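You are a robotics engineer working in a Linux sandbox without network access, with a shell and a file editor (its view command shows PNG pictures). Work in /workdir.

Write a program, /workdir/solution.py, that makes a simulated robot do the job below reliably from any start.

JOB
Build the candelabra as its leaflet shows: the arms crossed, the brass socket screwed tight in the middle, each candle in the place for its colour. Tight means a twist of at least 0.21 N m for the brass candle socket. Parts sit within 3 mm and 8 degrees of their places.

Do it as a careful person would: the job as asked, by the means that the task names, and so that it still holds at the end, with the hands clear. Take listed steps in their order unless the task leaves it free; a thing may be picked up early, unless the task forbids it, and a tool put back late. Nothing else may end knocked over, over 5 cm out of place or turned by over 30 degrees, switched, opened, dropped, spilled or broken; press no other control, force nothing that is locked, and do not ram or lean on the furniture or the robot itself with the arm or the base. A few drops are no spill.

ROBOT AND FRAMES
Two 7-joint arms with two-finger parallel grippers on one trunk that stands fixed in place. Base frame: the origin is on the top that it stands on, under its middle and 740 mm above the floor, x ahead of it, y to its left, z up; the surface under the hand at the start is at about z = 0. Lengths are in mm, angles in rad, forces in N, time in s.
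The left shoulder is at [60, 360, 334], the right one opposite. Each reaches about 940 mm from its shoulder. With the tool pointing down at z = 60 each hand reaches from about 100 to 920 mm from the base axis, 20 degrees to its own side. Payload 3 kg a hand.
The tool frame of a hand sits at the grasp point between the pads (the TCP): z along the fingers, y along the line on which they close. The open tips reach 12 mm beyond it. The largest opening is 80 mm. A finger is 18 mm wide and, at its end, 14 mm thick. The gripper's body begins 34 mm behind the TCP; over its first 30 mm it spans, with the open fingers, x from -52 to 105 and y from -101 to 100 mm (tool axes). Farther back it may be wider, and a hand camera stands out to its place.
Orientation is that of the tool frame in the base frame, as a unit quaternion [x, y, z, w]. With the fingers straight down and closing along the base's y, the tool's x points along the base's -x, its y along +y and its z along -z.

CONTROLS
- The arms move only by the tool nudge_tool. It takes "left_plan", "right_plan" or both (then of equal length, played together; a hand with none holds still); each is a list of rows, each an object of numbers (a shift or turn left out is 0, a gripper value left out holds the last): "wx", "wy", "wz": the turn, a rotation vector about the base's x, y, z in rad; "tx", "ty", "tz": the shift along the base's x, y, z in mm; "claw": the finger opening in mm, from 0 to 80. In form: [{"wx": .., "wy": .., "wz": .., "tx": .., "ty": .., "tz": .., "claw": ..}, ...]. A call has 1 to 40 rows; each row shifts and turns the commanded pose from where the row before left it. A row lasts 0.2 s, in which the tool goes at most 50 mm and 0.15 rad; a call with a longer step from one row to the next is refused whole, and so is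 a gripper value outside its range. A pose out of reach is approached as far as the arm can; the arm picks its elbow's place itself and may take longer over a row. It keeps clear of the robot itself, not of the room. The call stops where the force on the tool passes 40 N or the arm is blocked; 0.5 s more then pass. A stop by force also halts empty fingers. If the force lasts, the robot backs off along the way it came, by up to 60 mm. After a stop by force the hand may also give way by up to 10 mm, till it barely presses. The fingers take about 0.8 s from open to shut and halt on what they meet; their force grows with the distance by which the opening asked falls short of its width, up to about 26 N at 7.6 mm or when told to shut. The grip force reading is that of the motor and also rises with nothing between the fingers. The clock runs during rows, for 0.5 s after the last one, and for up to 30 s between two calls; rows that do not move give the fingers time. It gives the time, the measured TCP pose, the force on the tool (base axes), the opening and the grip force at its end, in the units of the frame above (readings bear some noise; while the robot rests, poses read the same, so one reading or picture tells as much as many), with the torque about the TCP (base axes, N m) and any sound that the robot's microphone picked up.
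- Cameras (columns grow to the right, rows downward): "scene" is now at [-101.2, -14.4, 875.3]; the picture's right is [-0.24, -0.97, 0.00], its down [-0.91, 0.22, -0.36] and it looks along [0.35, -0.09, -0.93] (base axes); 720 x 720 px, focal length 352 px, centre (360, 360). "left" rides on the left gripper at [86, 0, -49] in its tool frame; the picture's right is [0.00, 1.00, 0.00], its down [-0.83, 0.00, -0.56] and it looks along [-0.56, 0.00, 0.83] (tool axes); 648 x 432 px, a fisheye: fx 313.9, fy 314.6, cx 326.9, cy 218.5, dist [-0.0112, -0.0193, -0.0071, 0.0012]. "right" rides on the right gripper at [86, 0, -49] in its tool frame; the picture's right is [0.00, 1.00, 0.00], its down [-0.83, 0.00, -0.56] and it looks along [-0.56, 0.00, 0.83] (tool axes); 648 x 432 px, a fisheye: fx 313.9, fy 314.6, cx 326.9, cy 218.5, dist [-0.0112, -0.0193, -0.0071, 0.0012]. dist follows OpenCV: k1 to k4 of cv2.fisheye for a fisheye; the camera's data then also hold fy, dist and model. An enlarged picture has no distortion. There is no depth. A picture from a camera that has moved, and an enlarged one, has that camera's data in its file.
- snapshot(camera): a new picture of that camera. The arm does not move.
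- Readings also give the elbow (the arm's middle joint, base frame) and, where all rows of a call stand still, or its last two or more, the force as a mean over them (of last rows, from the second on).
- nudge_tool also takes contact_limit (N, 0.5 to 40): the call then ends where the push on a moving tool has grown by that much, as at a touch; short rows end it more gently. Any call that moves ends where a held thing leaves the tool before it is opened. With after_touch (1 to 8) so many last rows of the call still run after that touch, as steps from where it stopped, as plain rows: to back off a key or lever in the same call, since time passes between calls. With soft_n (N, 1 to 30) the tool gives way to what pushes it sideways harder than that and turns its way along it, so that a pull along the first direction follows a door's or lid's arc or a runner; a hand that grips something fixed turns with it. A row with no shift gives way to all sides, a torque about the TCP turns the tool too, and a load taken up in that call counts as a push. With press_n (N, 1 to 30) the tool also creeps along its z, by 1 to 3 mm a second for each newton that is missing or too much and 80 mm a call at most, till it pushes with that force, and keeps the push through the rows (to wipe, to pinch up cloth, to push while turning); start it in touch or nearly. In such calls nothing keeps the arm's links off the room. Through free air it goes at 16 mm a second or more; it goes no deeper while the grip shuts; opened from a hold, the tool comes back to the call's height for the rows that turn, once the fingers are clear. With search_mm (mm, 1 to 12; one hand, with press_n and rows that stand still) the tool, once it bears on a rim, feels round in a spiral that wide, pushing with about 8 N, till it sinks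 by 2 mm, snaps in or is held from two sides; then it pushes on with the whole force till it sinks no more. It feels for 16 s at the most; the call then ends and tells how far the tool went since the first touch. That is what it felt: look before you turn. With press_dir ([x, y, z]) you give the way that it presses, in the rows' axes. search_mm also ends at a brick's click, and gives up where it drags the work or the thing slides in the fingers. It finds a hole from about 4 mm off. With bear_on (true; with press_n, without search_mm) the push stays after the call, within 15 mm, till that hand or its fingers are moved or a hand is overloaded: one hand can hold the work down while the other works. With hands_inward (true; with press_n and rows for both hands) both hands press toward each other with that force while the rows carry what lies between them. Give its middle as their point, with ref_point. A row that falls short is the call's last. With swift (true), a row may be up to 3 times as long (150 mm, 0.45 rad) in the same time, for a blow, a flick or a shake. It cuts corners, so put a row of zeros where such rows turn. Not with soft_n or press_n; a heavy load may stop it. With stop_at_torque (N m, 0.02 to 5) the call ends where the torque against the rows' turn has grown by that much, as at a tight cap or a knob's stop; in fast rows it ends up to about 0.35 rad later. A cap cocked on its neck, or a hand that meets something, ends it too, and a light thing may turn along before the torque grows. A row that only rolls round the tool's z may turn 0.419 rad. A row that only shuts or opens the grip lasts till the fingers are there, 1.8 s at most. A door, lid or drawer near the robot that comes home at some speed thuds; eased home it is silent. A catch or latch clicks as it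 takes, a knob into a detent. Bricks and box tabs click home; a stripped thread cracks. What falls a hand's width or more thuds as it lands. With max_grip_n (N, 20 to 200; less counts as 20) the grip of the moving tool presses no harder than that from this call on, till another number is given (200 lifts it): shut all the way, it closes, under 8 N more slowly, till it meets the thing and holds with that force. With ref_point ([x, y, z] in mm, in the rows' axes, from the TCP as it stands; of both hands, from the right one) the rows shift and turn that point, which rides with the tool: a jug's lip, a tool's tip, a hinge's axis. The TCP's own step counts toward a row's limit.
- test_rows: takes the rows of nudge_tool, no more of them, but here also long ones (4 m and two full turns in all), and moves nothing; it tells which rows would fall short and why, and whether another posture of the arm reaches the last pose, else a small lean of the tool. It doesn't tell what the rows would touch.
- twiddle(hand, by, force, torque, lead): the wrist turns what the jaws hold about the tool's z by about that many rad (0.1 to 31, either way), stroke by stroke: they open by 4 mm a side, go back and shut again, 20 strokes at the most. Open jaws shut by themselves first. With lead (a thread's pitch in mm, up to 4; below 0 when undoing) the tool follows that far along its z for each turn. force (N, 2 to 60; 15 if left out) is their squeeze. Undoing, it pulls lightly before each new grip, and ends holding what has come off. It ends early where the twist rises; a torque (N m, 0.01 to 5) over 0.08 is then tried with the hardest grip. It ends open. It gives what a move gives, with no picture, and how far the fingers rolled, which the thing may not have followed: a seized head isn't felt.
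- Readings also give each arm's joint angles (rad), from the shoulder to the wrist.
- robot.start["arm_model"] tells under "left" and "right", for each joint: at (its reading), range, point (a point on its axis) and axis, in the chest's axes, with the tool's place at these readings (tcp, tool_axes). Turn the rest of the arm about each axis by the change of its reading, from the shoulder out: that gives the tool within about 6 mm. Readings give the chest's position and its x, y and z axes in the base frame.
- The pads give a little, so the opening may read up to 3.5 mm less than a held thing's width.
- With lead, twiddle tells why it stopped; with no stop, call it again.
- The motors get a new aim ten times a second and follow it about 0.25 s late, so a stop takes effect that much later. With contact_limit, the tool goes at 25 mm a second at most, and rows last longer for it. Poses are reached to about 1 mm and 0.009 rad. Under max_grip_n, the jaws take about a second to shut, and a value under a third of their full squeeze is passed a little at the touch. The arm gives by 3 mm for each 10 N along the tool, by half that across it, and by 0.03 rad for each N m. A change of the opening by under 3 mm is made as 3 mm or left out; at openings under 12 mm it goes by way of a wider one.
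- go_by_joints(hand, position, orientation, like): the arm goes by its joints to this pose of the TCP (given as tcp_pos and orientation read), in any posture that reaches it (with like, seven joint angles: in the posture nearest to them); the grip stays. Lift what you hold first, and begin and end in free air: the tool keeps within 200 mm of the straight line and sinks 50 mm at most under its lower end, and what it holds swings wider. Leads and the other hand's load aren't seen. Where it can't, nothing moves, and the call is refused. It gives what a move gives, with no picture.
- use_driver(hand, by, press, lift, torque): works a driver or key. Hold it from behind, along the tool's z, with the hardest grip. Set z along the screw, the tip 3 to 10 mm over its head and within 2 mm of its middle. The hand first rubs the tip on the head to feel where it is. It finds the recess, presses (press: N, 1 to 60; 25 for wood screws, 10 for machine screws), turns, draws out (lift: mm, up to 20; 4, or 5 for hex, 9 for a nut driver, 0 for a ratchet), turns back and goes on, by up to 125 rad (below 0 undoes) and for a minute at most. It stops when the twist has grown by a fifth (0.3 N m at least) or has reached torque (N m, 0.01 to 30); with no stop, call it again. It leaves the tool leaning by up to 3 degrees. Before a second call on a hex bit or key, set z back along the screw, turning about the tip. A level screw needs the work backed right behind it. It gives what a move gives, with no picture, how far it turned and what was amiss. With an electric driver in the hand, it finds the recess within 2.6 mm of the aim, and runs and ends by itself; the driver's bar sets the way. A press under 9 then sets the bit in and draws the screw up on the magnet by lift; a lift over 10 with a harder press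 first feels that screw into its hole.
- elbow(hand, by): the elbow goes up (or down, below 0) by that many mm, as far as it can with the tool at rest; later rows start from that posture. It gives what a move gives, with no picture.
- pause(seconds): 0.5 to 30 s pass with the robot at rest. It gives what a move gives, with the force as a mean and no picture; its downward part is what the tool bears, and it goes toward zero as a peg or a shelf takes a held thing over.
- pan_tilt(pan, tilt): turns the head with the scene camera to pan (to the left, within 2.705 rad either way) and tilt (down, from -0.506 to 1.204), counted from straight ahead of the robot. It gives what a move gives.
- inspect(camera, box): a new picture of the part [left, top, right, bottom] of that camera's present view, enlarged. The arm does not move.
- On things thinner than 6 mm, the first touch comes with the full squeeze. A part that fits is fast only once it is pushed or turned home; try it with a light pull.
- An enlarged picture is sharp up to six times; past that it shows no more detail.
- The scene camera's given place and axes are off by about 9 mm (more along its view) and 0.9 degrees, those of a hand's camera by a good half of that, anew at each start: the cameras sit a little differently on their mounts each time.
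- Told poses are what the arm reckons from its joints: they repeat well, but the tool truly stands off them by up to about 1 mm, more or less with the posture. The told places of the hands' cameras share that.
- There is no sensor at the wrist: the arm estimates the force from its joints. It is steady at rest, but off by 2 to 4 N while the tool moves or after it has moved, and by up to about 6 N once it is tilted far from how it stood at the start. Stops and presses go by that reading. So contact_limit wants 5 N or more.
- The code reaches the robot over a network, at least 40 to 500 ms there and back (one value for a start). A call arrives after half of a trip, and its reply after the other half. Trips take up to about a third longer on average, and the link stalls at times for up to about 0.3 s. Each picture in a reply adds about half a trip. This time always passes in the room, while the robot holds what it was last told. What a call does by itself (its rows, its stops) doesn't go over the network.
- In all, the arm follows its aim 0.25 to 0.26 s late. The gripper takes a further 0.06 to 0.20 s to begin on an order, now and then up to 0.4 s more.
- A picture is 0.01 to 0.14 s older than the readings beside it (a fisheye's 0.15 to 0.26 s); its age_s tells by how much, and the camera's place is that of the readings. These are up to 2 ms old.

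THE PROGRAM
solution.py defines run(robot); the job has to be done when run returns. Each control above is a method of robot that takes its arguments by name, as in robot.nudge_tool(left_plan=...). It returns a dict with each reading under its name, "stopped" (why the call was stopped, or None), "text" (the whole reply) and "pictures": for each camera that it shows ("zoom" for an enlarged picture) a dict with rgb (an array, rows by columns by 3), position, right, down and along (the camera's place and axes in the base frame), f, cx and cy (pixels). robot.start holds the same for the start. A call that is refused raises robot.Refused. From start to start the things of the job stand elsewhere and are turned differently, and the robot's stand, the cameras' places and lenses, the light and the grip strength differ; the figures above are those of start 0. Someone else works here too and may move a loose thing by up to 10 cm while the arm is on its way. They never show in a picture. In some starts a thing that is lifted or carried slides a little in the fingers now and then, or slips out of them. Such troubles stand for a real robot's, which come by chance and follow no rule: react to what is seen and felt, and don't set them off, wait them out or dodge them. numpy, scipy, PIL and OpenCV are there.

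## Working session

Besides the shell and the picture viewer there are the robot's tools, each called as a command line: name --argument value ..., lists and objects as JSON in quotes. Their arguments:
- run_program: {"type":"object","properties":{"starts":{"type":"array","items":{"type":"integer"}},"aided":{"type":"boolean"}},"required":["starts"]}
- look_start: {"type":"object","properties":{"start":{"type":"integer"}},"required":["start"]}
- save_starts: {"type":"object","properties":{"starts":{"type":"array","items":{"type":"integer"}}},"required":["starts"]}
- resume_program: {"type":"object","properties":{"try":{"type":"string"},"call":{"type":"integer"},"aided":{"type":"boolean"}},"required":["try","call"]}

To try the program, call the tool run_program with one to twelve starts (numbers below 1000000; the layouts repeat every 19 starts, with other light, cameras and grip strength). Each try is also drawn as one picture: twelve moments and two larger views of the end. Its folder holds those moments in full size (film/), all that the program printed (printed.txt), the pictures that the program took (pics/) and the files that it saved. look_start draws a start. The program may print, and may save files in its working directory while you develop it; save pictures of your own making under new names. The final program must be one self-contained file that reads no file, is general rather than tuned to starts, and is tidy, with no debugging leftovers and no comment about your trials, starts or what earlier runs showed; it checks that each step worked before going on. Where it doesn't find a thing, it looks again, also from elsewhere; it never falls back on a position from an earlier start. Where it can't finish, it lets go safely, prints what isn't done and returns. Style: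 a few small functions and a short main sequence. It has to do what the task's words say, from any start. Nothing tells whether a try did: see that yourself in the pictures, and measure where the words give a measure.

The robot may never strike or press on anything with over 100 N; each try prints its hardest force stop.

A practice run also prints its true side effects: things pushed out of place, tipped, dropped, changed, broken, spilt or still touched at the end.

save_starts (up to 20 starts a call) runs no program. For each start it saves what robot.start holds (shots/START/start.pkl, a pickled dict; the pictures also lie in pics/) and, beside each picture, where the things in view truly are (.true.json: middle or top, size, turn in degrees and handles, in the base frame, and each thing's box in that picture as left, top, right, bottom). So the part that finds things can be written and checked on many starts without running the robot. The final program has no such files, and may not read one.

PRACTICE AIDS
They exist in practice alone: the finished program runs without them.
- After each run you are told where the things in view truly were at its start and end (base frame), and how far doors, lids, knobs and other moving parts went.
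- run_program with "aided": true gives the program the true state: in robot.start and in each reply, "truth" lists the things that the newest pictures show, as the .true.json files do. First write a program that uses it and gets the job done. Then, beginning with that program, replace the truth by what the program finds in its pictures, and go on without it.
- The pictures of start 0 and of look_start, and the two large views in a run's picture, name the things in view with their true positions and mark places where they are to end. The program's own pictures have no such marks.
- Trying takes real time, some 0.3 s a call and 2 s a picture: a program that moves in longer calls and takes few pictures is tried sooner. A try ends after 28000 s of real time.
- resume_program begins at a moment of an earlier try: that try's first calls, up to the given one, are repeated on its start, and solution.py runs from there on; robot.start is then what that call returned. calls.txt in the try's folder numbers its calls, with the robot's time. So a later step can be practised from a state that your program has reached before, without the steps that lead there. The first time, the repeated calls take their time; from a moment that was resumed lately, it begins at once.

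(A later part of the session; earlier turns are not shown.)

```bash
cd /workdir; sed -n 201,404p src/g_cell.py
```

```text
def seat_cost(cell, hand, seat):
    reach = seat_reach(cell, hand, seat)
    return min(reach(tool)[0] for tool in grasps(Part(seat.kind, raised(cell.place(seat), seat.drop)), [0]))


@dataclass(eq=False)
class Move:
    cost: float
    hand: Hand
    part: Part
    grasp: np.ndarray       # the tool in the frame of the part
    pick: np.ndarray        # posture over the part
    goal: np.ndarray        # the part's pose when it is let go
    put: np.ndarray         # posture over the goal

    def stops(self):
        ends = ([] if self.hand.part else [(self.part.frame, self.pick)]) + [(self.goal, self.put)]
        return [tool for frame, q in ends for tool in (frame @ self.grasp, forward(self.hand.side, q)[0])]


def picks(cell, hand, part, tools, extra=NOTHING):
    """Those of the tool poses in which an empty hand can get hold of a part: cost, grasp and the posture over it."""
    obstacles, found = np.vstack([cell.obstacles(hand, part), extra]), []
    reach = Reach(cell, hand, obstacles, part.opening(), HOVER, np.vstack([TABLE, part.balls()]))
    for tool in tools:
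        cost, over = reach(tool)
        if over is not None:
            sight = chain((raised(tool, HOVER) @ hand.camera)[:3, 3], tool[:3, 3], 7, 12)[:9]
            grasp = inv(part.frame) @ tool
            found.append((cost + 3 * (clearance(sight, obstacles) < 0) + 1.5 * abs(grasp[2, 1]) + 0.4 * hand.parked(), grasp, over))
    return found


def pick_cost(cell, part, tilts, hands, extra=NOTHING):
    return min((cost for hand in hands for cost, _, _ in picks(cell, hand, part, grasps(part, tilts), extra)), default=np.inf)


def holds(cell, hand, part, tilts):
    """The picks of a part; while a part is held, only that hold."""
    if hand.part is part:
        return [(0, inv(hand.hold), hand.joints)]
    return [] if cell.held() else picks(cell, hand, part, grasps(part, tilts))


def moves(part, ways, goals, put):
    """The moves that join one of the ways to hold a part with one of its goals."""
    for (cost, grasp, over_part), goal in product(ways, goals):
        tool = goal @ grasp
        put_cost, over_goal = put(tool) if abs(tool[2, 1]) < 0.2 and tool[2, 2] < 0 else (np.inf, None)
        if over_goal is not None:
            yield Move(cost + put_cost + 0.15 * abs(over_goal - over_part).max(), put.hand, part, grasp, over_part, goal, over_goal)


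def cheapest(cell, found):
    """The cheapest move that the robot can make, or None. The hand that it does not need is parked."""
    barred = set()
    for move in sorted(found, key=lambda move: move.cost):
        if label(move.pick) not in barred:
            park(cell, cell.other(move.hand))
            if all(map(move.hand.reaches, move.stops())):
                if find_way(cell, move.hand, move.pick) is not None and find_way(cell, move.hand, move.put, move) is not None:
                    return move
                barred.add(label(move.pick))


def plan_seating(cell, seat):
    """The best way to take a part straight from above and seat it, or None."""
    goals = poses_of(seat.kind, raised(cell.place(seat), seat.drop))
    found = []
    for hand in cell.hands:
        put = seat_reach(cell, hand, seat)
        for part in cell.loose(seat.kind):
            if not part.lies():
                found += moves(part, holds(cell, hand, part, [0]), goals, put)
    return cheapest(cell, found)


def plan_stroke(cell, socket):
    """The best long clockwise turn that a hand can give the socket, or None."""
    found = []
    for hand in cell.hands:
        reach = table_reach(cell, hand, socket)
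        for cost, grasp, over in picks(cell, hand, socket, grasps(socket, [0])):
            q = over
            for angle in HEADINGS[1:12]:
                before, (more, q) = q, reach(rolled(socket.frame, -angle) @ grasp)
                if q is None or abs(q - before).max() > 0.6:
                    break
                cost = max(cost, more)
                found.append(Move(cost + 8 / angle, hand, socket, grasp, over, rolled(socket.frame, -angle), q))
    return cheapest(cell, found)


def finished(foot, seats=STEPS):
    """The balls of the candelabra on a foot."""
    return np.vstack([placed(foot, FOOT.balls)] + [placed(foot @ seat.place, seat.kind.balls) for seat in seats])


def hemmed_in(cell, part, hands):
    """Tells whether none of the hands could take a part straight from above once the candelabra has grown."""
    seats = STEPS[:max(n for n, seat in enumerate(STEPS) if seat.kind is part.kind)]
    return part.lies() or pick_cost(cell, part, [0], hands, finished(cell.foot.frame, seats)) > 4


def rehearse(cell, foot):
    """How hard it is to reach all seats, and the candles in the rack, with the foot in this pose."""
    trial, cost = copy(cell), 0
    trial.parts = [part for part in cell.parts if part.kind in (RACK, *CANDLES)]
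    if clearance(finished(foot), trial.things()) < 12:
        return np.inf
    trial.parts.append(Part(FOOT, foot))
    if any(hemmed_in(trial, part, cell.hands) for kind in CANDLES for part in trial.loose(kind)):
        return np.inf
    for seat in STEPS:
        cost = max(cost, min(seat_cost(trial, hand, seat) for hand in cell.hands))
        trial.parts.append(Part(seat.kind, trial.place(seat), seat))
    return cost


def free_spots(cell, part, obstacles):
    """A few places on the table with much room around them, the nearer the better."""
    spots = grid((200, 400), 20) + (370, 0)
    obstacles = obstacles[obstacles[:, 2] - obstacles[:, 3] < 250]
    gaps, way = cdist(spots, obstacles[:, :2]) - obstacles[:, 3], norm(spots - part.frame[:2, 3], axis=1)
    size = (norm(part.kind.balls[:, :2], axis=1) + part.kind.balls[:, 3]).max()
    tall = obstacles[:, 2] + obstacles[:, 3] > 55
    merit = np.minimum(gaps.min(1) - size, 40) + np.minimum(gaps[:, tall].min(1), 220 if part is cell.foot else 130) / 2
    merit -= 0.03 * way + 0.5 * np.maximum(300 - cdist(spots, [(60, 360), (60, -360)]).min(1), 0)
    for _ in range(12):
        best = merit.argmax()
        yield np.r_[spots[best], 0]
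        merit[norm(spots - spots[best], axis=1) < 70] = -np.inf


def table_reach(cell, hand, part):
    return Reach(cell, hand, cell.obstacles(hand, part), part.opening(), HOVER)


def landings(part, spot):
    """The poses over a spot in which a part may be let go on its way to standing.

    The hand that has turned a part cannot come as low as the table, so the part may have to fall a little."""
    if not part.lies() or part.on_side():
        poses = [pose(spot + (0, 0, part.lies() * max(25 - part.kind.grip, 0)))]
    else:
        poses = [pose(spot + (0, 0, 57), about(0, 1.35) @ about(2, spin)) for spin in HEADINGS]
    return [rolled(frame, yaw) for frame in poses for yaw in HEADINGS]


def stands_up(cell, part, limit):
    """Tells whether a hand can stand a lying part up on the spot at less than this cost."""
    goals = landings(part, part.middle() * (1, 1, 0))
    return any(move.cost < limit for hand in cell.hands
               for move in moves(part, picks(cell, hand, part, grasps(part, TILTS)), goals, table_reach(cell, hand, part)))


def plan_setting_aside(cell, part, suits):
    """The best way to stand a part on a free spot, one that suits if there is any, or None.

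    A lying part that cannot be stood up as it lies is laid down where it can be."""
    kind = part.kind
    ways = {hand: holds(cell, hand, part, TILTS) for hand in cell.hands}
    obstacles = np.vstack([cell.things(*cell.built()) if part is cell.foot else cell.things(part)]
                          + [finished(cell.foot.frame, STEPS[:4])] * (part is not cell.foot))
    spots = list(free_spots(cell, part, obstacles)) * any(ways.values())
    for choosy, lying, spot in product((True, False), sorted({False, part.lies()}), spots):
        laid = shifted(part.frame, spot - part.middle() * (1, 1, 0))
        goals = [rolled(laid, yaw) for yaw in HEADINGS[::2]] if lying else landings(part, spot)
        goals = [goal for goal in goals if clearance(placed(goal, kind.balls), obstacles) > 8]
        if goals and (not choosy or suits(upright(spot))):
            goals = [goal for goal in goals if not lying or stands_up(cell, Part(kind, goal), 7 if choosy else 10)]
            move = cheapest(cell, [move for hand in cell.hands for move in moves(part, ways[hand], goals, table_reach(cell, hand, part))])
            if move:
                return move


def plan_sliding(cell, part, tools, goals):
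    """The best way to move the fingers level from one of the tool poses, as far as to one of the goals, or None."""
    def direct(move):
        way = np.linspace(part.frame, move.goal, 7) @ move.grasp
        body = placed(way, np.vstack([PALM, fingers(part.opening())]))
        return clearance(body, cell.things(part)).min() > 0 and trails(move.hand.side, move.pick, way, cell.things(part))

    return cheapest(cell, filter(direct, [move for hand in cell.hands for move in moves(
        part, picks(cell, hand, part, tools), goals, table_reach(cell, hand, part))]))


def plan_towing(cell, part):
    """The best way to slide a part to where it is easy to take, or None."""
    def passable(by):
        way = placed(np.linspace(part.frame, shifted(part.frame, by), 12), part.kind.balls)
        gaps, aside = clearance(way, cell.things(part)), abs(way[..., 1]).max(1)
        return by.any() and (part.middle() + by)[0] > 150 and aside[-1] < max(aside[0] + 1, 410) and gaps.min() > min(gaps[0] - 2, 2)

    goals = [shifted(part.frame, by) for by in filter(passable, grid((140, 140, 0), 70))]
    trial = copy(cell)
    trial.parts = [other for other in cell.parts if other is not part]
    costs = [pick_cost(trial, Part(part.kind, goal), TILTS[::2], cell.hands) for goal in goals]
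    for limit in (3, 4.5):
        move = plan_sliding(cell, part, handholds(part), [goal for goal, cost in zip(goals, costs) if cost < limit])
        if move:
            return move
```

```bash
cd /workdir; cat src/h_work.py
```

```text
# ---------------------------------------------------------------- handling the parts

LEAD = 1.25     # of the thread
TWIST = 0.26    # N m
DRAG = {LONG_ARM: 0.016, SHORT_ARM: 0.028}      # how far the socket turns the arms along as it is tightened


def measure(shape, frame, view, reach, slack, yaws=(0,), step=0.7):
    """Fits a shape near the frame where it is expected. Reach is how far to search along each axis."""
    frames = [pose(frame[:3, 3], about(2, yaw) @ frame[:3, :3]) for yaw in yaws]
    return fit(shape, frames, view, grid(reach, step), slack, blur_mm=0.6 * step)


def squared_up(foot, view):
    """Turns the foot's frame till the edges of the stem's square top run along its axes."""
    rgb, strip = view.rgb.astype(np.float32), np.stack(np.mgrid[3.6:5.7:0.05, -3.6:3.7:0.1, 119.3:120], -1)[:, :, 0]

    def sharpness(frame):
        sides = [view.project(carry(rolled(frame, yaw), strip)).astype(np.float32) for yaw in HEADINGS[::6]]
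        return sum((np.diff(cv2.remap(rgb, side, None, cv2.INTER_LINEAR).mean(1), axis=0) ** 2).sum() for side in sides)

    return max((rolled(foot, yaw) for yaw in np.arange(-0.3, 0.3, 0.005)), key=sharpness)


def close_up(hand, kind, frame, radius=42):
    return hand.look(carry(frame, (0, 0, max(kind.height - 30, kind.height / 2))), radius)


def locate(cell, hand, part):
    """Looks closely at a part and corrects its pose. One that has dropped may be propped up on another."""
    kind, turns = part.kind, part.kind.keyed or part.on_side()
    view, yaws = close_up(hand, kind, part.frame), (-0.08, 0, 0.08) if turns else (0,)
    view.cover = np.vstack([NOTHING] + [other.balls() for other in cell.parts if other is not part])
    frame, seen = measure(kind.shape, part.frame, view, (5, 5, 6) if part.seat else (13, 13, 0),
                          (3, 3, 3 if part.seat else 0.5, 0, 0, 0.1 * turns), yaws)
    if seen < (0.4 if kind is PAN else 0.3):
        frame, seen = measure(kind.shape, raised(part.frame, 7), view, (10, 10, 6), (3, 3, 3, 0.06, 0.06, 0.1 * turns), yaws, 1)
        if seen < 0.4 or part.seat:
            raise Setback('the %s is not where it was' % kind.name)
    part.frame = frame


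def approach(cell, move):
    """Brings the open fingers around a part."""
    hand, part = move.hand, move.part
    cell.handled, cell.tried = part, [part.frame @ move.grasp, move.goal @ move.grasp]
    if abs(hand.gap - part.opening()) > 3:
        hand.jaws(part.opening())
    travel(cell, hand, move.pick, raised(part.frame @ move.grasp, HOVER))
    hand.rest()
    if part.kind.shape:
        locate(cell, hand, part)
    tool = part.frame @ move.grasp
    if hand.glide(raised(tool, 22)):
        hand.probe(22, 5, 10)
    if norm((hand.tool - tool)[:3, 3]) > 3.5:
        raise Setback('the fingers did not get around the ' + part.kind.name)


def grip(hand, kind, span):
    hand.jaws(0)
    if not (-5.5 < hand.gap + 1 - span < 3.5 if kind.shape else hand.gap > 4):
        hand.jaws(span + 16)
        raise Setback('the fingers missed the ' + kind.name)


def seize(cell, move):
    hand, part = move.hand, move.part
    approach(cell, move)
    grip(hand, part.kind, part.kind.height if abs(move.grasp[2, 1]) > 0.7 else part.kind.width)
    hand.part, hand.hold, hand.span = part, inv(hand.tool) @ part.frame, hand.gap


def take(cell, move):
    """Lifts a part, unless it is held already. It is put back if there is no way out with it."""
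    hand = move.hand
    if not hand.part:
        seize(cell, move)
        hand.glide(raised(hand.aim, 45), 12)
        if find_way(cell, hand, move.put) is None:
            hand.probe(45, 5, 8)
            let_go(hand)
            raise Setback('no way out with the ' + move.part.kind.name)


def measure_hold(hand):
    """Finds how the held part sits in the fingers, where it may have slid, leant or turned."""
    kind, axes, pivot = hand.part.kind, hand.tool[:3, :3], pose((0, 0, 3))
    view, fits = hand.look(carry(hand.tool @ hand.hold, (0, 0, kind.height / 2)), 34), []
    offsets = (grid((3, 2, 5), 0.7) + (0, 0, 2)) @ axes.T
    for yaw in sorted(grid([0.28 * kind.keyed], 0.035)[:, 0], key=abs):
        leans = (0, -0.03, 0.03, -0.07, 0.07, -0.12, 0.12) if kind.keyed else (0, -0.12, 0.12)
        frames = [hand.tool @ pivot @ pose(axes=turn((0, lean, yaw))) @ inv(pivot) @ hand.hold for lean in leans]
        fits.append(fit(kind.shape, frames, view, offsets, (2, 2, 2, 0.01, 0.05, 0.05 * kind.keyed), axes))
    frame, seen = max(fits, key=lambda result: result[1])
    if seen < 0.22:
        raise Setback('the %s does not sit well in the fingers' % kind.name)
    hand.hold = inv(hand.tool) @ frame


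def measure_peg(cell, hand, seat, yaw):
    """Looks at the peg from two heights and at the held part. Gives the part's place."""
    peg, top = raised(cell.place(seat), -seat.level), carry(cell.place(seat), (0, 0, seat.entry))
    on_stem = seat.peg is FOOT.shape
    stack = np.vstack([NOTHING] + [part.balls() for part in cell.parts if part.seat and on_stem])
    hand.rest(0.8)
    if seat.kind.keyed:
        measure_hold(hand)
    far = hand.look(top - (0, 0, 75), 80) if on_stem else hand.look(top - (0, 0, 10), 40)
    far.cover = np.vstack([stack, placed(hand.tool, hand.load())])
    slack = (2, 2, 0.6, 0.002, 0.002, 0.05 * on_stem)
    found, seen = measure(seat.peg, peg, far, (11, 11, 0), slack)
    if seen < 0.25:
        raise Setback('the place for the %s is not where it was' % seat.kind.name)
    shift = (found - peg)[:3, 3] * (1, 1, 0)
    hand.glide(upright(top + shift + (0, 0, 28), yaw) @ inv(hand.hold), rest=3)
    measure_hold(hand)
    near = hand.look(top + shift - (0, 0, 8), 18 if on_stem else 28)
    near.cover = stack[stack[:, 2] < 105]
    found, seen = refine(seat.peg, found, [far, near], slack)
    if seat.kind.keyed:
        yaw += difference(peg, squared_up(found, near))[5] + DRAG[seat.kind]
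    return upright(carry(found, (0, 0, seat.level + seat.entry)) - (0, 0, seat.entry), yaw)


def let_go(hand):
    part, hand.part = hand.part, None
    part.frame = hand.tool @ hand.hold
    hand.jaws(part.opening() - 4)


def lower(cell, hand, seat, yaw):
    """Brings the held part down on its peg. Tells whether it went on."""
    place = measure_peg(cell, hand, seat, yaw)
    if not seat.kind.keyed:
        place = upright(place[:3, 3], yaw_of(hand.tool @ hand.hold))
    hand.glide(raised(place, seat.entry + 7) @ inv(hand.hold), 12)
    hand.probe(seat.entry - seat.drop - seat.thread + 6.5, 2.5, 9 if seat.arm else 14)
    home = place[2, 3] + seat.drop + seat.thread + 3
    if (hand.tool @ hand.hold)[2, 3] > home:
        hand.feel_in(8)
        place = hand.tool @ hand.hold
    cell.put_seat(seat, place[:3, 3])
    return (hand.tool @ hand.hold)[2, 3] < home


def sighted(hand, kind, place):
    """The pose of a part that is seen to sit in a place, or None."""
    reach, yaws = ((2, 2, 5), np.linspace(-0.1, 0.1, 7)) if kind.keyed else ((4, 4, 5), [0])
    frame, seen = measure(kind.shape, place, close_up(hand, kind, place, 75 if kind.keyed else 42), reach,
                          (1, 1, 3, 0.03, 0.03, 0.1 * kind.keyed), yaws)
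    miss = difference(place, frame)
    if seen > 0.25 and norm(miss[:2]) < 5 and abs(miss[2]) < 3.5 and abs(miss[3:]).max() < 0.14:
        return upright(place[:3, 3], yaw_of(frame))


def sits(cell, part, seat, above, *hands):
    """Tells by a picture whether a part sits so far above its seat; in doubt, looks from elsewhere too."""
    place = raised(cell.place(seat), above)
    for hand in concatenated(hands, islice(lookouts(cell, place[:3, 3]), 2)):
        frame = sighted(hand, part.kind, place)
        if frame is not None:
            part.frame, part.seat = frame, seat
            return True
    return False


def put_on(cell, move, seat):
    hand, part = move.hand, move.part
    travel(cell, hand, move.put, raised(move.goal @ move.grasp, seat.entry - seat.drop + 75))
    for _ in range(4):
        if lower(cell, hand, seat, yaw_of(move.goal)):
            break
        hand.lift()
    else:
        raise Setback('the %s would not go on' % part.kind.name)
    let_go(hand)
    hand.glide(raised(hand.aim, seat.entry - seat.drop + 30), 15, rest=2)
    if not sits(cell, part, seat, seat.thread, hand):
        raise Setback('the %s is not in its place' % part.kind.name)


def bear_on(hand):
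    """Grips the socket and bears down on it, so that the foot stays put."""
    grip(hand, BRASS_SOCKET, BRASS_SOCKET.width)
    hand.glide(raised(hand.aim, -4))


def stroke(hand, angle):
    """Turns the socket by an angle. Tells whether it went the whole way."""
    bear_on(hand)
    through = hand.glide(raised(rolled(hand.aim, angle), angle * LEAD / (2 * np.pi)), 12, stop_at_torque=TWIST)
    hand.jaws(BRASS_SOCKET.width + 12)
    return through


def tighten(hand):
    """Turns the socket in small steps till it resists. Gives its twist: the drop in torque as the fingers open."""
    bear_on(hand)
    slack = hand.torque[2]
    for _ in range(14):
        hand.glide(rolled(hand.aim, -0.05))
        if hand.torque[2] - slack > TWIST + 0.04:
            break
    strained = hand.torque[2]
    hand.jaws(BRASS_SOCKET.width + 12)
    return strained - hand.torque[2]


def screw(cell, seat):
    """Screws the socket down till it is measured to be tight."""
    socket = cell.seated(seat)
    move = plan_stroke(cell, socket)
    if not move:
        raise Setback('no way to turn the brass socket')
    hand, angle = move.hand, difference(socket.frame, move.goal)[5]
    approach(cell, move)
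    start, turned = raised(hand.aim, (cell.place(seat) - socket.frame)[2, 3] + 3), 0
    while turned < 45:
        hand.glide(start)
        turned -= angle
        if not stroke(hand, angle) or turned > 30:
            hand.glide(start)
            if tighten(hand) > TWIST:
                hand.glide(raised(hand.aim, 40), 15, rest=2)
                if sits(cell, socket, seat, 0, hand):
                    return
                break
    raise Setback('the brass socket is not down and tight')


def slide(cell, move, opening):
    """Slides a part over the table with the fingers this far open, and forgets it: it may have turned or rolled."""
    approach(cell, move)
    move.hand.jaws(opening)
    if move.hand.gap < 4:
        move.hand.jaws(move.part.opening())
        raise Setback('the fingers missed the ' + move.part.kind.name)
    move.hand.glide(raised(move.goal @ move.grasp, 1), 5, contact_limit=15)
    move.hand.jaws(move.part.opening())
    move.hand.lift()
    cell.parts.remove(move.part)


def topple(cell, part):
    """Pushes over an arm or a pan that rests on its edge, with a finger against its top face."""
    tools = [around((*part.middle()[:2], 29), *choice) for choice in product(yaw_of(part.frame) + ALONG, TILTS)]
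    move = plan_sliding(cell, part, tools, [shifted(part.frame, -42 * unit(part.frame[:3, 2] * (1, 1, 0)))])
    if move:
        slide(cell, move, part.opening())
    return bool(move)


def tow(cell, part):
    """Pulls a part out of a corner."""
    move = plan_towing(cell, part)
    if move:
        slide(cell, move, part.opening() * part.hooks())
    return bool(move)


def relocate(cell, part, suits):
    """Carries a part to a free spot. One that is left to fall over there is forgotten."""
    move = plan_setting_aside(cell, part, suits)
    if not move:
        return False
    hand, tool, inverted = move.hand, move.goal @ move.grasp, part.lies() and not part.on_side()
    take(cell, move)
    travel(cell, hand, move.put, raised(tool, HOVER))
    hand.glide(raised(tool, 12))
    hand.probe(13, 2.5, 8)
    if part is cell.foot:
        cell.put_foot(move.goal)
    let_go(hand)
    part.frame = move.goal if lean_of(move.goal) > 1 else upright(move.goal[:3, 3] * (1, 1, 0), yaw_of(move.goal))
    part.vetted = not part.lies()
    if inverted:
        cell.parts.remove(part)
    hand.lift()
    return True


def free(cell, part, suits):
    """Carries, tows or topples a part, whichever is safer where it is. Tells whether there was a way."""
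    if cell.held() or part is cell.foot:
        return relocate(cell, part, suits)
    if part.kind in (*ARMS, PAN) and part.on_side():
        return topple(cell, part) or tow(cell, part)
    if pick_cost(cell, part, TILTS, cell.hands) > 5:
        return tow(cell, part) or relocate(cell, part, suits)
    return relocate(cell, part, suits) or tow(cell, part)


def set_aside(cell, part, suits=lambda frame: True):
    """Brings a part nearer to standing on a free spot, or else takes a neighbour out of its way. Tells whether it did."""
    cell.handled = part
    if free(cell, part, suits):
        return True
    gaps = {other: clearance(other.balls(), part.balls()) for kind in KINDS[2:] for other in cell.loose(kind) if other is not part}
    near = [other for other in sorted(gaps, key=gaps.get) if gaps[other] < 90 and not cell.held()]
    part.vetted = not any(free(cell, other, lambda frame: norm(frame[:3, 3] - part.middle()) > 200) for other in near)
    return not part.vetted
```

```bash
cd /workdir; cat src/i_survey.py src/j_calibrate.py src/k_main.py
```

```text
# ---------------------------------------------------------------- finding the things

def tints(view):
    rgb = cv2.GaussianBlur(view.rgb.astype(np.float32), (0, 0), 0.8) + 3
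    return rgb / rgb.sum(2, keepdims=True)


def table_tint(view):
    pixels = view.project(grid((130, 400, 0), 10) + (270, 0, 0))
    x, y = pixels[view.shows(pixels)].astype(int).T
    return np.median(tints(view)[y, x], 0)


def stands_out(tint, table):
    return norm(tint - table, axis=-1) > 0.075


def tints_within(view, points):
    outline = hull(view.project(points)).astype(np.int32)
    return tints(view)[cv2.fillConvexPoly(np.zeros(view.rgb.shape[:2], np.uint8), outline, 1) > 0]


def hull(pixels):
    return cv2.convexHull(pixels.astype(np.float32))[:, 0]


def outline(view, kind, frame):
    return hull(view.project(carry(frame, kind.shape.edges(carry(inv(frame), view.eye))[0])))


def box_centre(points):
    return (points.min(0) + points.max(0)) / 2


def paint(mask, view, balls, value):
    for ball in balls[balls[:, 3] < FAR]:
        radius = (ball[3] + 3) * view.pixels_per_mm(ball[:3])
        cv2.circle(mask, tuple(map(int, view.project(ball[:3]))), int(radius + 1), value, -1)


def table_top(view, bare):
    """Marks the table in a picture: the hull of the largest patch of bare table."""
    _, labels, stats, _ = cv2.connectedComponentsWithStats(cv2.erode(bare, np.ones((5, 5))))
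    points = view.on_level(np.argwhere(labels == 1 + stats[1:, 4].argmax())[::3, ::-1], 0)
    corners = np.insert(hull(points[norm(points - view.eye, axis=1) < 900, :2]), 2, 0, 1)
    border = np.linspace(corners, np.roll(corners, -1, 0), 20, axis=1).reshape(-1, 3)
    return cv2.fillPoly(np.zeros_like(bare), [view.project(border).astype(np.int32)], 1)


def foreground(view, on_table):
    mask = stands_out(tints(view), table_tint(view)).astype(np.uint8)
    return mask & table_top(view, 1 - mask) if on_table else mask


def blobs(cell, view, stray):
    """Outlines of what stands on the table, well in view, outside the known parts.

    A stray part may also touch the table's edge or something of the room."""
    mask = foreground(view, stray)
    paint(mask, view, cell.things()[0 if stray else len(cell.room):], 0)
    paint(mask, view, view.cover, 1)
    count, labels = cv2.connectedComponents(cv2.morphologyEx(mask, cv2.MORPH_CLOSE, np.ones((3, 3))))
    for number in range(1, count):
        pixels = np.argwhere(labels == number)[:, ::-1]
        points = view.on_level(hull(pixels), 15)
        steep = unit(view.eye - box_centre(points))[2] > 0.76
        if len(pixels) > 50 and view.shows(pixels).all() and steep and cdist(points, points).max() < 380:
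            yield hull(pixels)


def lumps(cell):
    """Clouds of points that fill unknown things over the table, as the pictures of the survey outline them."""
    layers = np.stack(np.mgrid[6:150:5, -40:720:4, -750:700:4], -1)[..., [1, 2, 0]]
    masks, solid = [foreground(view, True) for view in cell.views], np.zeros(layers.shape[:3], bool)
    for view, mask in zip(cell.views, masks):
        paint(mask, view, np.vstack([cell.things(), view.cover]), 2)
    for n, layer in enumerate(layers):
        marks = np.array([cv2.remap(mask, view.project(layer).astype(np.float32), None, cv2.INTER_NEAREST, borderValue=2)
                          for view, mask in zip(cell.views, masks)])
        solid[n] = (marks == 1).sum(0) > 2 + 2 * (marks == 0).sum(0)
        solid[n, solid[n]] = (cdist(layer[solid[n], :2], cell.room[:, :2]) - cell.room[:, 3] > 10 + layer[0, 0, 2]).all(1)
    labels = ndimage.label(ndimage.binary_dilation(solid, iterations=2))[0][solid]
    return [layers[solid][labels == number] for number, size in Counter(labels).most_common() if size > 15]


def stand_in(points):
    """A part of no known kind that fills the points."""
    centre, way = points.mean(0), np.linalg.eigh(np.cov(points.T))[1][:, 2]
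    frame = upright((*centre[:2], points[:, 2].min() - 8), bearing(way))
    local, along = carry(inv(frame), points), (points - centre) @ way
    (length, width), height = np.ptp(local[:, :2], axis=0) + 6, centre[2] - frame[2, 3]
    ends = tuple(carry(inv(frame), centre + far * way) for far in (along.min() + 8, along.max() - 8) if length > 60)
    balls = np.insert(local[::len(local) // 40 + 1], 3, 5, 1)
    width = np.clip(width if ends else max(length, width), 34, 60)
    return Part(Kind('stray part', None, balls, 2 * height, width, height, None, bool(ends), ends), frame)


def stances(kind):
    """For each way in which a kind of part can rest on the table: its poses about the origin."""
    for rest in rests(kind):
        if abs(rest[2, 2]) < 0.9:
            yaws = np.arange(0, 2 * np.pi, (5 if kind.keyed else 9) / kind.length())
        else:
            yaws = np.arange(0, np.pi, 5 / kind.length()) if kind.keyed and kind is not FOOT else [0]
        yield [upright((0, 0, 0), yaw) @ rest for yaw in yaws]


def guesses(view, blob, kind, hidden):
    """The poses of a kind of part in which its outline is much like the blob. A share of it may be hidden."""
    rated, level, area = [], min(kind.height / 2, 30), cv2.contourArea(blob)
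    middle = view.on_level(box_centre(blob), level)
    for frames in stances(kind):
        for frame in frames:
            frame = shifted(frame, middle * (1, 1, 0))
            shape = outline(view, kind, frame)
            if not 0.3 * (1 - hidden) < area / cv2.contourArea(shape) < 3.5:
                break
            common = cv2.intersectConvexConvex(blob, shape + box_centre(blob) - box_centre(shape))[0]
            rated.append((common / (area + cv2.contourArea(shape) - common),
                          shifted(frame, middle - view.on_level(box_centre(shape), level))))
    best = max([likeness for likeness, _ in rated] + [0.5])
    return [frame for likeness, frame in rated if likeness > (best - 0.15) * (1 - hidden)]


def fit_foot(shape, frame, view, reach=35, step=1.5):
    """Finds the foot near a frame, with a camera that may sit well off its told place."""
    return fit(shape, [frame], view, grid((reach, reach, 0), step), (9, 9, 9, 0.015, 0.015, 0), blur_mm=step / 1.5, coarse=(2.5, 1.8, 1.3))


def identify(cell, hand, overview, blob, kinds, hidden):
    """Enlarges a blob and tells which part it is, if any."""
    points = overview.on_level(blob, 15)
    size = cdist(points, points).max()
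    view, reach = hand.look(box_centre(points), size / 2 + 20), 10 + 0.06 * size
    tint = tints_within(view, points)
    tint = tint[stands_out(tint, table_tint(overview))]
    best, part = 0.33, None
    for kind in kinds if len(tint) else ():
        unlike = norm(np.median(tint, 0) - kind.tint)
        step = 0.6 if kind is PAN else reach / 11
        offsets = grid((reach + hidden * max(kind.height, abs(size - kind.length())) / 2) * np.array([1, 1, 0]), step)
        for _, frames in groupby(guesses(overview, blob, kind, hidden) if unlike < 0.13 else [], lambda frame: round(frame[2, 2])):
            frame, seen = fit_foot(BASE, next(frames), view) if kind is FOOT else fit(
                kind.shape, list(frames), view, offsets, (3, 3, 4, 0, 0, 0.1), blur_mm=0.73 * step)
            level = min(rests(kind), key=lambda rest: abs(rest - frame)[2, 2])[2, 3]
            found = Part(kind, pose(view.on_level(view.project(frame[:3, 3]), level), frame[:3, :3]))
            gaps = clearance(found.balls()[:, None], cell.things())
            if seen - 2 * unlike > best and (gaps.min() > -18 or np.median(gaps) > 0):
                best, part = seen - 2 * unlike, found
    return part


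def candles_in(hand, rack):
    """Finds the candles in the rack's holes and tells them by the tints at their tops."""
    view = hand.look(carry(rack.frame, (0, 0, 50)), 135)
    for x in np.arange(-2, 3) * 46:
        frame, seen = measure(TAPER, rack.frame @ pose((x, 0, 5)), view, (2, 2, 0), (1, 1, 0.5, 0, 0, 0))
        top = tints_within(view, carry(frame, np.vstack([ring(7, z)[0] for z in (65, 80)])))
        for kind in CANDLES:
            if seen > 0.24 and (norm(top - kind.tint, axis=1) < 0.06).sum() > 0.55 * len(top):
                yield Part(kind, frame)


def scan(cell, hand, kinds, stray):
    """Adds the missing parts of these kinds that the hand's camera shows. A stray one is known by a piece of it."""
    def note(part):
        if part and part.kind in cell.missing() and all(norm(part.middle() - known.middle()) > 15 for known in cell.parts):
            cell.parts.append(part)

    view = hand.overview()
    view.cover = placed(hand.tool, np.vstack([hand.load(), PALM[:13]]))
    cell.views.append(view)
    for blob in list(blobs(cell, view, stray)):
        note(identify(cell, hand, view, blob, cell.missing() if stray else kinds, 0.7 * stray))
    for rack in cell.loose(RACK):
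        if set(CANDLES) & set(cell.missing()) and unit(view.eye - rack.middle())[2] > 0.76:
            for candle in candles_in(hand, rack):
                note(candle)


def vantages(cell, hands, targets):
    """Takes the hands in turn to poses from which they look down on the targets."""
    for off, hand in product(np.roll((0, -1.1, 1.1), max(cell.setbacks - 1, 0)), hands):
        for target in targets(hand):
            camera = pose(axes=pointing(hand.heading_to(target) + off, -0.35)) @ hand.camera
            if visit(cell, hand, pose(target - 460 * camera[:3, 2], camera[:3, :3]) @ inv(hand.camera)):
                yield hand


def whole_table(hand):
    return np.array([(400, 200, 0), (330, 500, 0), (180, 130, 0)]) * (1, SIDES[hand.side], 1)


def survey(cell, kinds):
    """Looks over the table till no part of these kinds is missing. The last ones may have rolled up against something."""
    stands, cell.views = islice(vantages(cell, cell.ready_first(), whole_table), 16), []
    while set(kinds) & set(cell.missing()):
        hand = next(stands, None)
        if hand is None:
            raise Setback('could not find: ' + ', '.join(kind.name for kind in cell.missing() if kind in kinds))
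        scan(cell, hand, kinds, len(cell.views) >= 6)


def find_leaflet(cell):
    """Finds the leaflet, which leans toward the wall, and makes both obstacles."""
    frames = [upright(at + (480, 0, 0), yaw) for at in grid((120, 480, 0), 60) for yaw in (-0.05, 0, 0.05)]
    for hand in vantages(cell, cell.hands, whole_table):
        view = hand.overview()
        shown = [frame for frame in frames if view.shows(view.project(carry(frame, LEAFLET.lines[0][:60]))).all()]
        frame, seen = fit(LEAFLET, shown or frames, view, grid((32, 32, 0), 4), (10, 10, 1, 0, 0.02, 0.05), blur_mm=3)
        if seen > 0.7:
            face = [(14, y, -8) + share * SLANT for y in np.linspace(-198, 198, 16) for share in np.linspace(0.05, 0.97, 12)]
            wall = (frame[0, 3] + 190 + FAR, 0, 0, FAR)
            cell.room = np.vstack([TRUNK, wall, placed(frame, np.insert(face, 3, 20, 1))])
            return
    raise Setback('could not find the leaflet')


def track_foot(cell):
    """Finds the foot anew near where it stood."""
    foot = cell.foot
    for hand in vantages(cell, cell.ready_first(), lambda hand: [foot.frame[:3, 3]]):
        frame, seen = fit_foot(SKIRT, foot.frame, hand.look(foot.frame[:3, 3], 190), 115, 2.2)
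        if seen > 0.22:
            cell.site_ready = cell.site_ready and norm((frame - foot.frame)[:2, 3]) < 6
            return cell.put_foot(frame)
    raise Setback('could not find the foot')


def orient_stem(cell):
    """Measures how the square stem is turned."""
    foot = cell.foot
    for hand in islice(lookouts(cell, foot.middle()), 6):
        view = hand.look(carry(foot.frame, (0, 0, 125)), 18)
        frame, seen = measure(STEM, foot.frame, view, (2.8, 2.8, 0), (1, 1, 0.5, 0, 0, 0.1), np.arange(-0.8, 0.8, 0.1))
        if seen > 0.3:
            return cell.put_foot(squared_up(frame, view))
    raise Setback('could not tell how the foot is turned')


def orient_arm(cell, hand, arm):
    """Measures how a seated arm is turned; the foot is taken to turn with the long one. Tells whether it was seen."""
    view = hand.look(arm.middle(), 125)
    view.cover = np.vstack([part.balls() for part in cell.built() if part is not arm])
    frame, seen = measure(arm.kind.shape, arm.frame, view, (2.8, 2.8, 0), (1, 1, 0.5, 0, 0, 0.1), np.arange(-1.56, 1.57, 0.02), 1.4)
    if seen > 0.25 and arm.kind is LONG_ARM:
        cell.put_foot(rolled(cell.foot.frame, difference(arm.frame, frame)[5]))
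    elif seen > 0.25:
        arm.frame = upright(arm.frame[:3, 3], yaw_of(frame))
    return seen > 0.25


def orient(cell):
    """Measures how the candelabra is turned."""
    arms = [arm for arm in map(cell.seated, STEPS) if arm and arm.kind.keyed]
    if not arms:
        return orient_stem(cell)
    if not any(all(orient_arm(cell, hand, arm) for arm in arms) for hand in islice(lookouts(cell, cell.foot.middle()), 6)):
        raise Setback('could not tell how the arms are turned')
# ---------------------------------------------------------------- calibrating the cameras

def best_mount(hand, foot, sights):
    """The camera's mount and the foot's place that agree best with the sightings of the foot."""
    marks = np.array([(0, 0, 8), (0, 0, 130)])

    def misfit(x):
        errors = [x[:3] / 6, x[3:6] / 0.01, (x[6:] - foot[:2, 3]) / 20]
        for told, sighted in sights:
            seen = carry(sighted, marks)
            miss = carry(inv(told @ pose(x[:3], turn(x[3:6]))), marks + (*x[6:], 0)) - seen
            errors.append((miss - 0.8 * unit(seen) * (miss * unit(seen)).sum(1, keepdims=True)).ravel() / 0.25)
        return np.concatenate(errors)

    x = least_squares(misfit, np.r_[difference(np.eye(4), hand.mount), foot[:2, 3]], loss='soft_l1', x_scale='jac').x
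    return pose(x[:3], turn(x[3:6])), upright((*x[6:], 0), yaw_of(foot))


def calibrate(cell, hand):
    """Looks at the foot from several sides to learn how the camera sits on the hand."""
    foot, sights = cell.foot, []
    stands = [(0, 290, 0), (1.3, 180, 0), (1.2, 225, 70), (-1.2, 225, -50), (-1.3, 180, 0), (0, 180, 0),
              (0.7, 300, 0), (-0.7, 300, 0), (0.6, 190, 0), (-0.6, 190, 0), (2, 200, 0), (-2, 200, 0)]
    for tilt, (off, height, ahead) in product((0, -0.35, 0.35), stands):
        axes = pointing(hand.heading_to(foot.middle()) + off, tilt)
        if len(sights) < 6 and visit(cell, hand, pose(foot.frame[:3, 3] - axes @ (ahead, 0, height), axes)):
            view = hand.look(foot.middle(), 100)
            found, seen = fit_foot(Compound((BASE, 0), (THREAD, 0)), foot.frame, view)
            if seen < 0.3 or sights[1:] and norm((found - foot.frame)[:2, 3]) > 7:
                raise Setback('the foot is not where it was')
            sights.append((view.told, inv(view.frame) @ found))
            hand.mount, foot.frame = best_mount(hand, foot.frame, sights)
    if len(sights) < 4:
        raise Setback('too few sights of the foot')
# ---------------------------------------------------------------- the job

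def rise(cell):
    """Takes both hands up and back from where they start."""
    for hand in cell.hands:
        x, y, z = hand.aim[:3, 3]
        hand.glide(pose((min(x, 440), y, max(z, 400)), hand.aim[:3, :3]), 40)


def put_down(cell):
    if cell.held() and not set_aside(cell, cell.held()):
        raise Setback('no place to put down the ' + cell.held().kind.name)


def recover(cell):
    """Lifts the hands clear, looks where the foot is and forgets what may have moved."""
    cell.setbacks, cell.failed, cell.tried = cell.setbacks + 1, cell.failed + cell.tried, []
    for hand in cell.hands:
        hand.lift()
    if cell.foot and cell.held() is cell.foot:
        put_down(cell)
    if cell.foot:
        track_foot(cell)
    if cell.setbacks > 1 or not cell.site_ready:
        put_down(cell)
    if cell.site_ready:
        orient(cell)
    doubtful = cell.parts if cell.setbacks % 4 == 0 or cell.handled and cell.handled.kind in CANDLES else [cell.handled]
    if not cell.held():
        cell.parts = [part for part in cell.parts if part in cell.built() or part.kind in KINDS and part not in doubtful]


def persist(cell, step, *arguments):
    """Does a step, and after a setback takes stock and tries again."""
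    cell.setbacks, cell.failed, cell.tried = 0, [], []
    for attempt in range(12):
        try:
            if attempt:
                recover(cell)
            return step(cell, *arguments)
        except cell.troubles as setback:
            print('Setback:', setback)
    raise Setback('gave up after twelve tries')


def prepare(cell):
    rise(cell)
    persist(cell, find_leaflet)
    persist(cell, survey, [FOOT])
    for hand in reversed(cell.hands):
        persist(cell, calibrate, hand)
    persist(cell, find_leaflet)


def choose_site(cell):
    """Chooses the way of the long arm; a foot that stands too cramped is first moved."""
    for limit in (4, 6, np.inf):
        choices = [rolled(cell.foot.frame, yaw) for yaw in (0, np.pi / 2)]
        costs = [rehearse(cell, foot) for foot in choices]
        if min(costs) < limit:
            return cell.put_foot(choices[np.argmin(costs)])
        set_aside(cell, cell.foot, lambda foot: rehearse(cell, foot) < 3)
        survey(cell, KINDS)
        orient(cell)
    raise Setback('no room for the candelabra')


def clear_for(cell, part, hands):
    """Moves a part toward where one of the hands can take it straight from above. Tells whether anything was moved."""
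    moved = set_aside(cell, part, lambda frame: not hemmed_in(cell, Part(part.kind, frame), hands))
    survey(cell, KINDS)
    return moved


def make_room(cell):
    """Settles where the candelabra is to grow, and moves the parts that it would hem in."""
    if not cell.site_ready:
        if not cell.seated(STEPS[1]):
            choose_site(cell)
        for part in cell.parts:
            part.vetted = False
        cell.site_ready = True
    for _ in range(60):
        doubtful = [part for kind in KINDS[2:] for part in cell.loose(kind) if not part.vetted]
        if not doubtful or cell.held():
            return
        doubtful[0].vetted = True
        if hemmed_in(cell, doubtful[0], cell.hands):
            clear_for(cell, doubtful[0], cell.hands)


def dislodge(cell):
    """Takes something unknown that lies on the table or a known part to a free spot, where it may come to rest in a known way."""
    for stray in map(stand_in, lumps(cell)):
        if not cell.held() and min(clearance(stray.balls(), balls) for balls in [TABLE, *map(Part.balls, cell.parts)]) < 20:
            cell.parts.append(stray)
            return set_aside(cell, stray)


def take_stock(cell, seat):
    """Finds all the parts. One that is not found may have dropped into its seat, or lean on something."""
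    if not cell.site_ready:
        orient(cell)
    try:
        survey(cell, KINDS)
    except Setback:
        part = Part(seat.kind, cell.place(seat))
        if cell.missing() != [seat.kind] or not sits(cell, part, seat, seat.thread):
            dislodge(cell)
            raise
        cell.parts.append(part)


def fill(cell, seat):
    """Puts a part in its seat; one that lies or stands awkwardly is first stood on a free spot."""
    take_stock(cell, seat)
    if cell.seated(seat):
        return
    make_room(cell)
    for _ in range(6):
        move = plan_seating(cell, seat)
        if move:
            take(cell, move)
            return put_on(cell, move, seat)
        hands = [hand for hand in cell.hands if seat_cost(cell, hand, seat) < np.inf]
        spares = np.roll([cell.held()] if cell.held() else cell.loose(seat.kind), cell.setbacks)
        if not hands or not any(clear_for(cell, part, hands) for part in spares):
            break
    raise Setback('no way to bring the %s to its place' % seat.kind.name)


def withdraw(cell):
    """Puts down what is still held and takes the hands away."""
    for hand in cell.ready_first():
        hand.lift()
        put_down(cell)
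        park(cell, hand)


def run(robot):
    cell = Cell(robot)
    try:
        prepare(cell)
        for seat in STEPS:
            persist(cell, fill, seat)
            if seat.thread:
                persist(cell, screw, seat)
                persist(cell, orient)
    except cell.troubles as setback:
        print('Not done (%s):' % setback, ', '.join(seat.kind.name for seat in STEPS if not cell.seated(seat)))
    try:
        withdraw(cell)
    except cell.troubles as setback:
        print('The hands are not parked:', setback)
```

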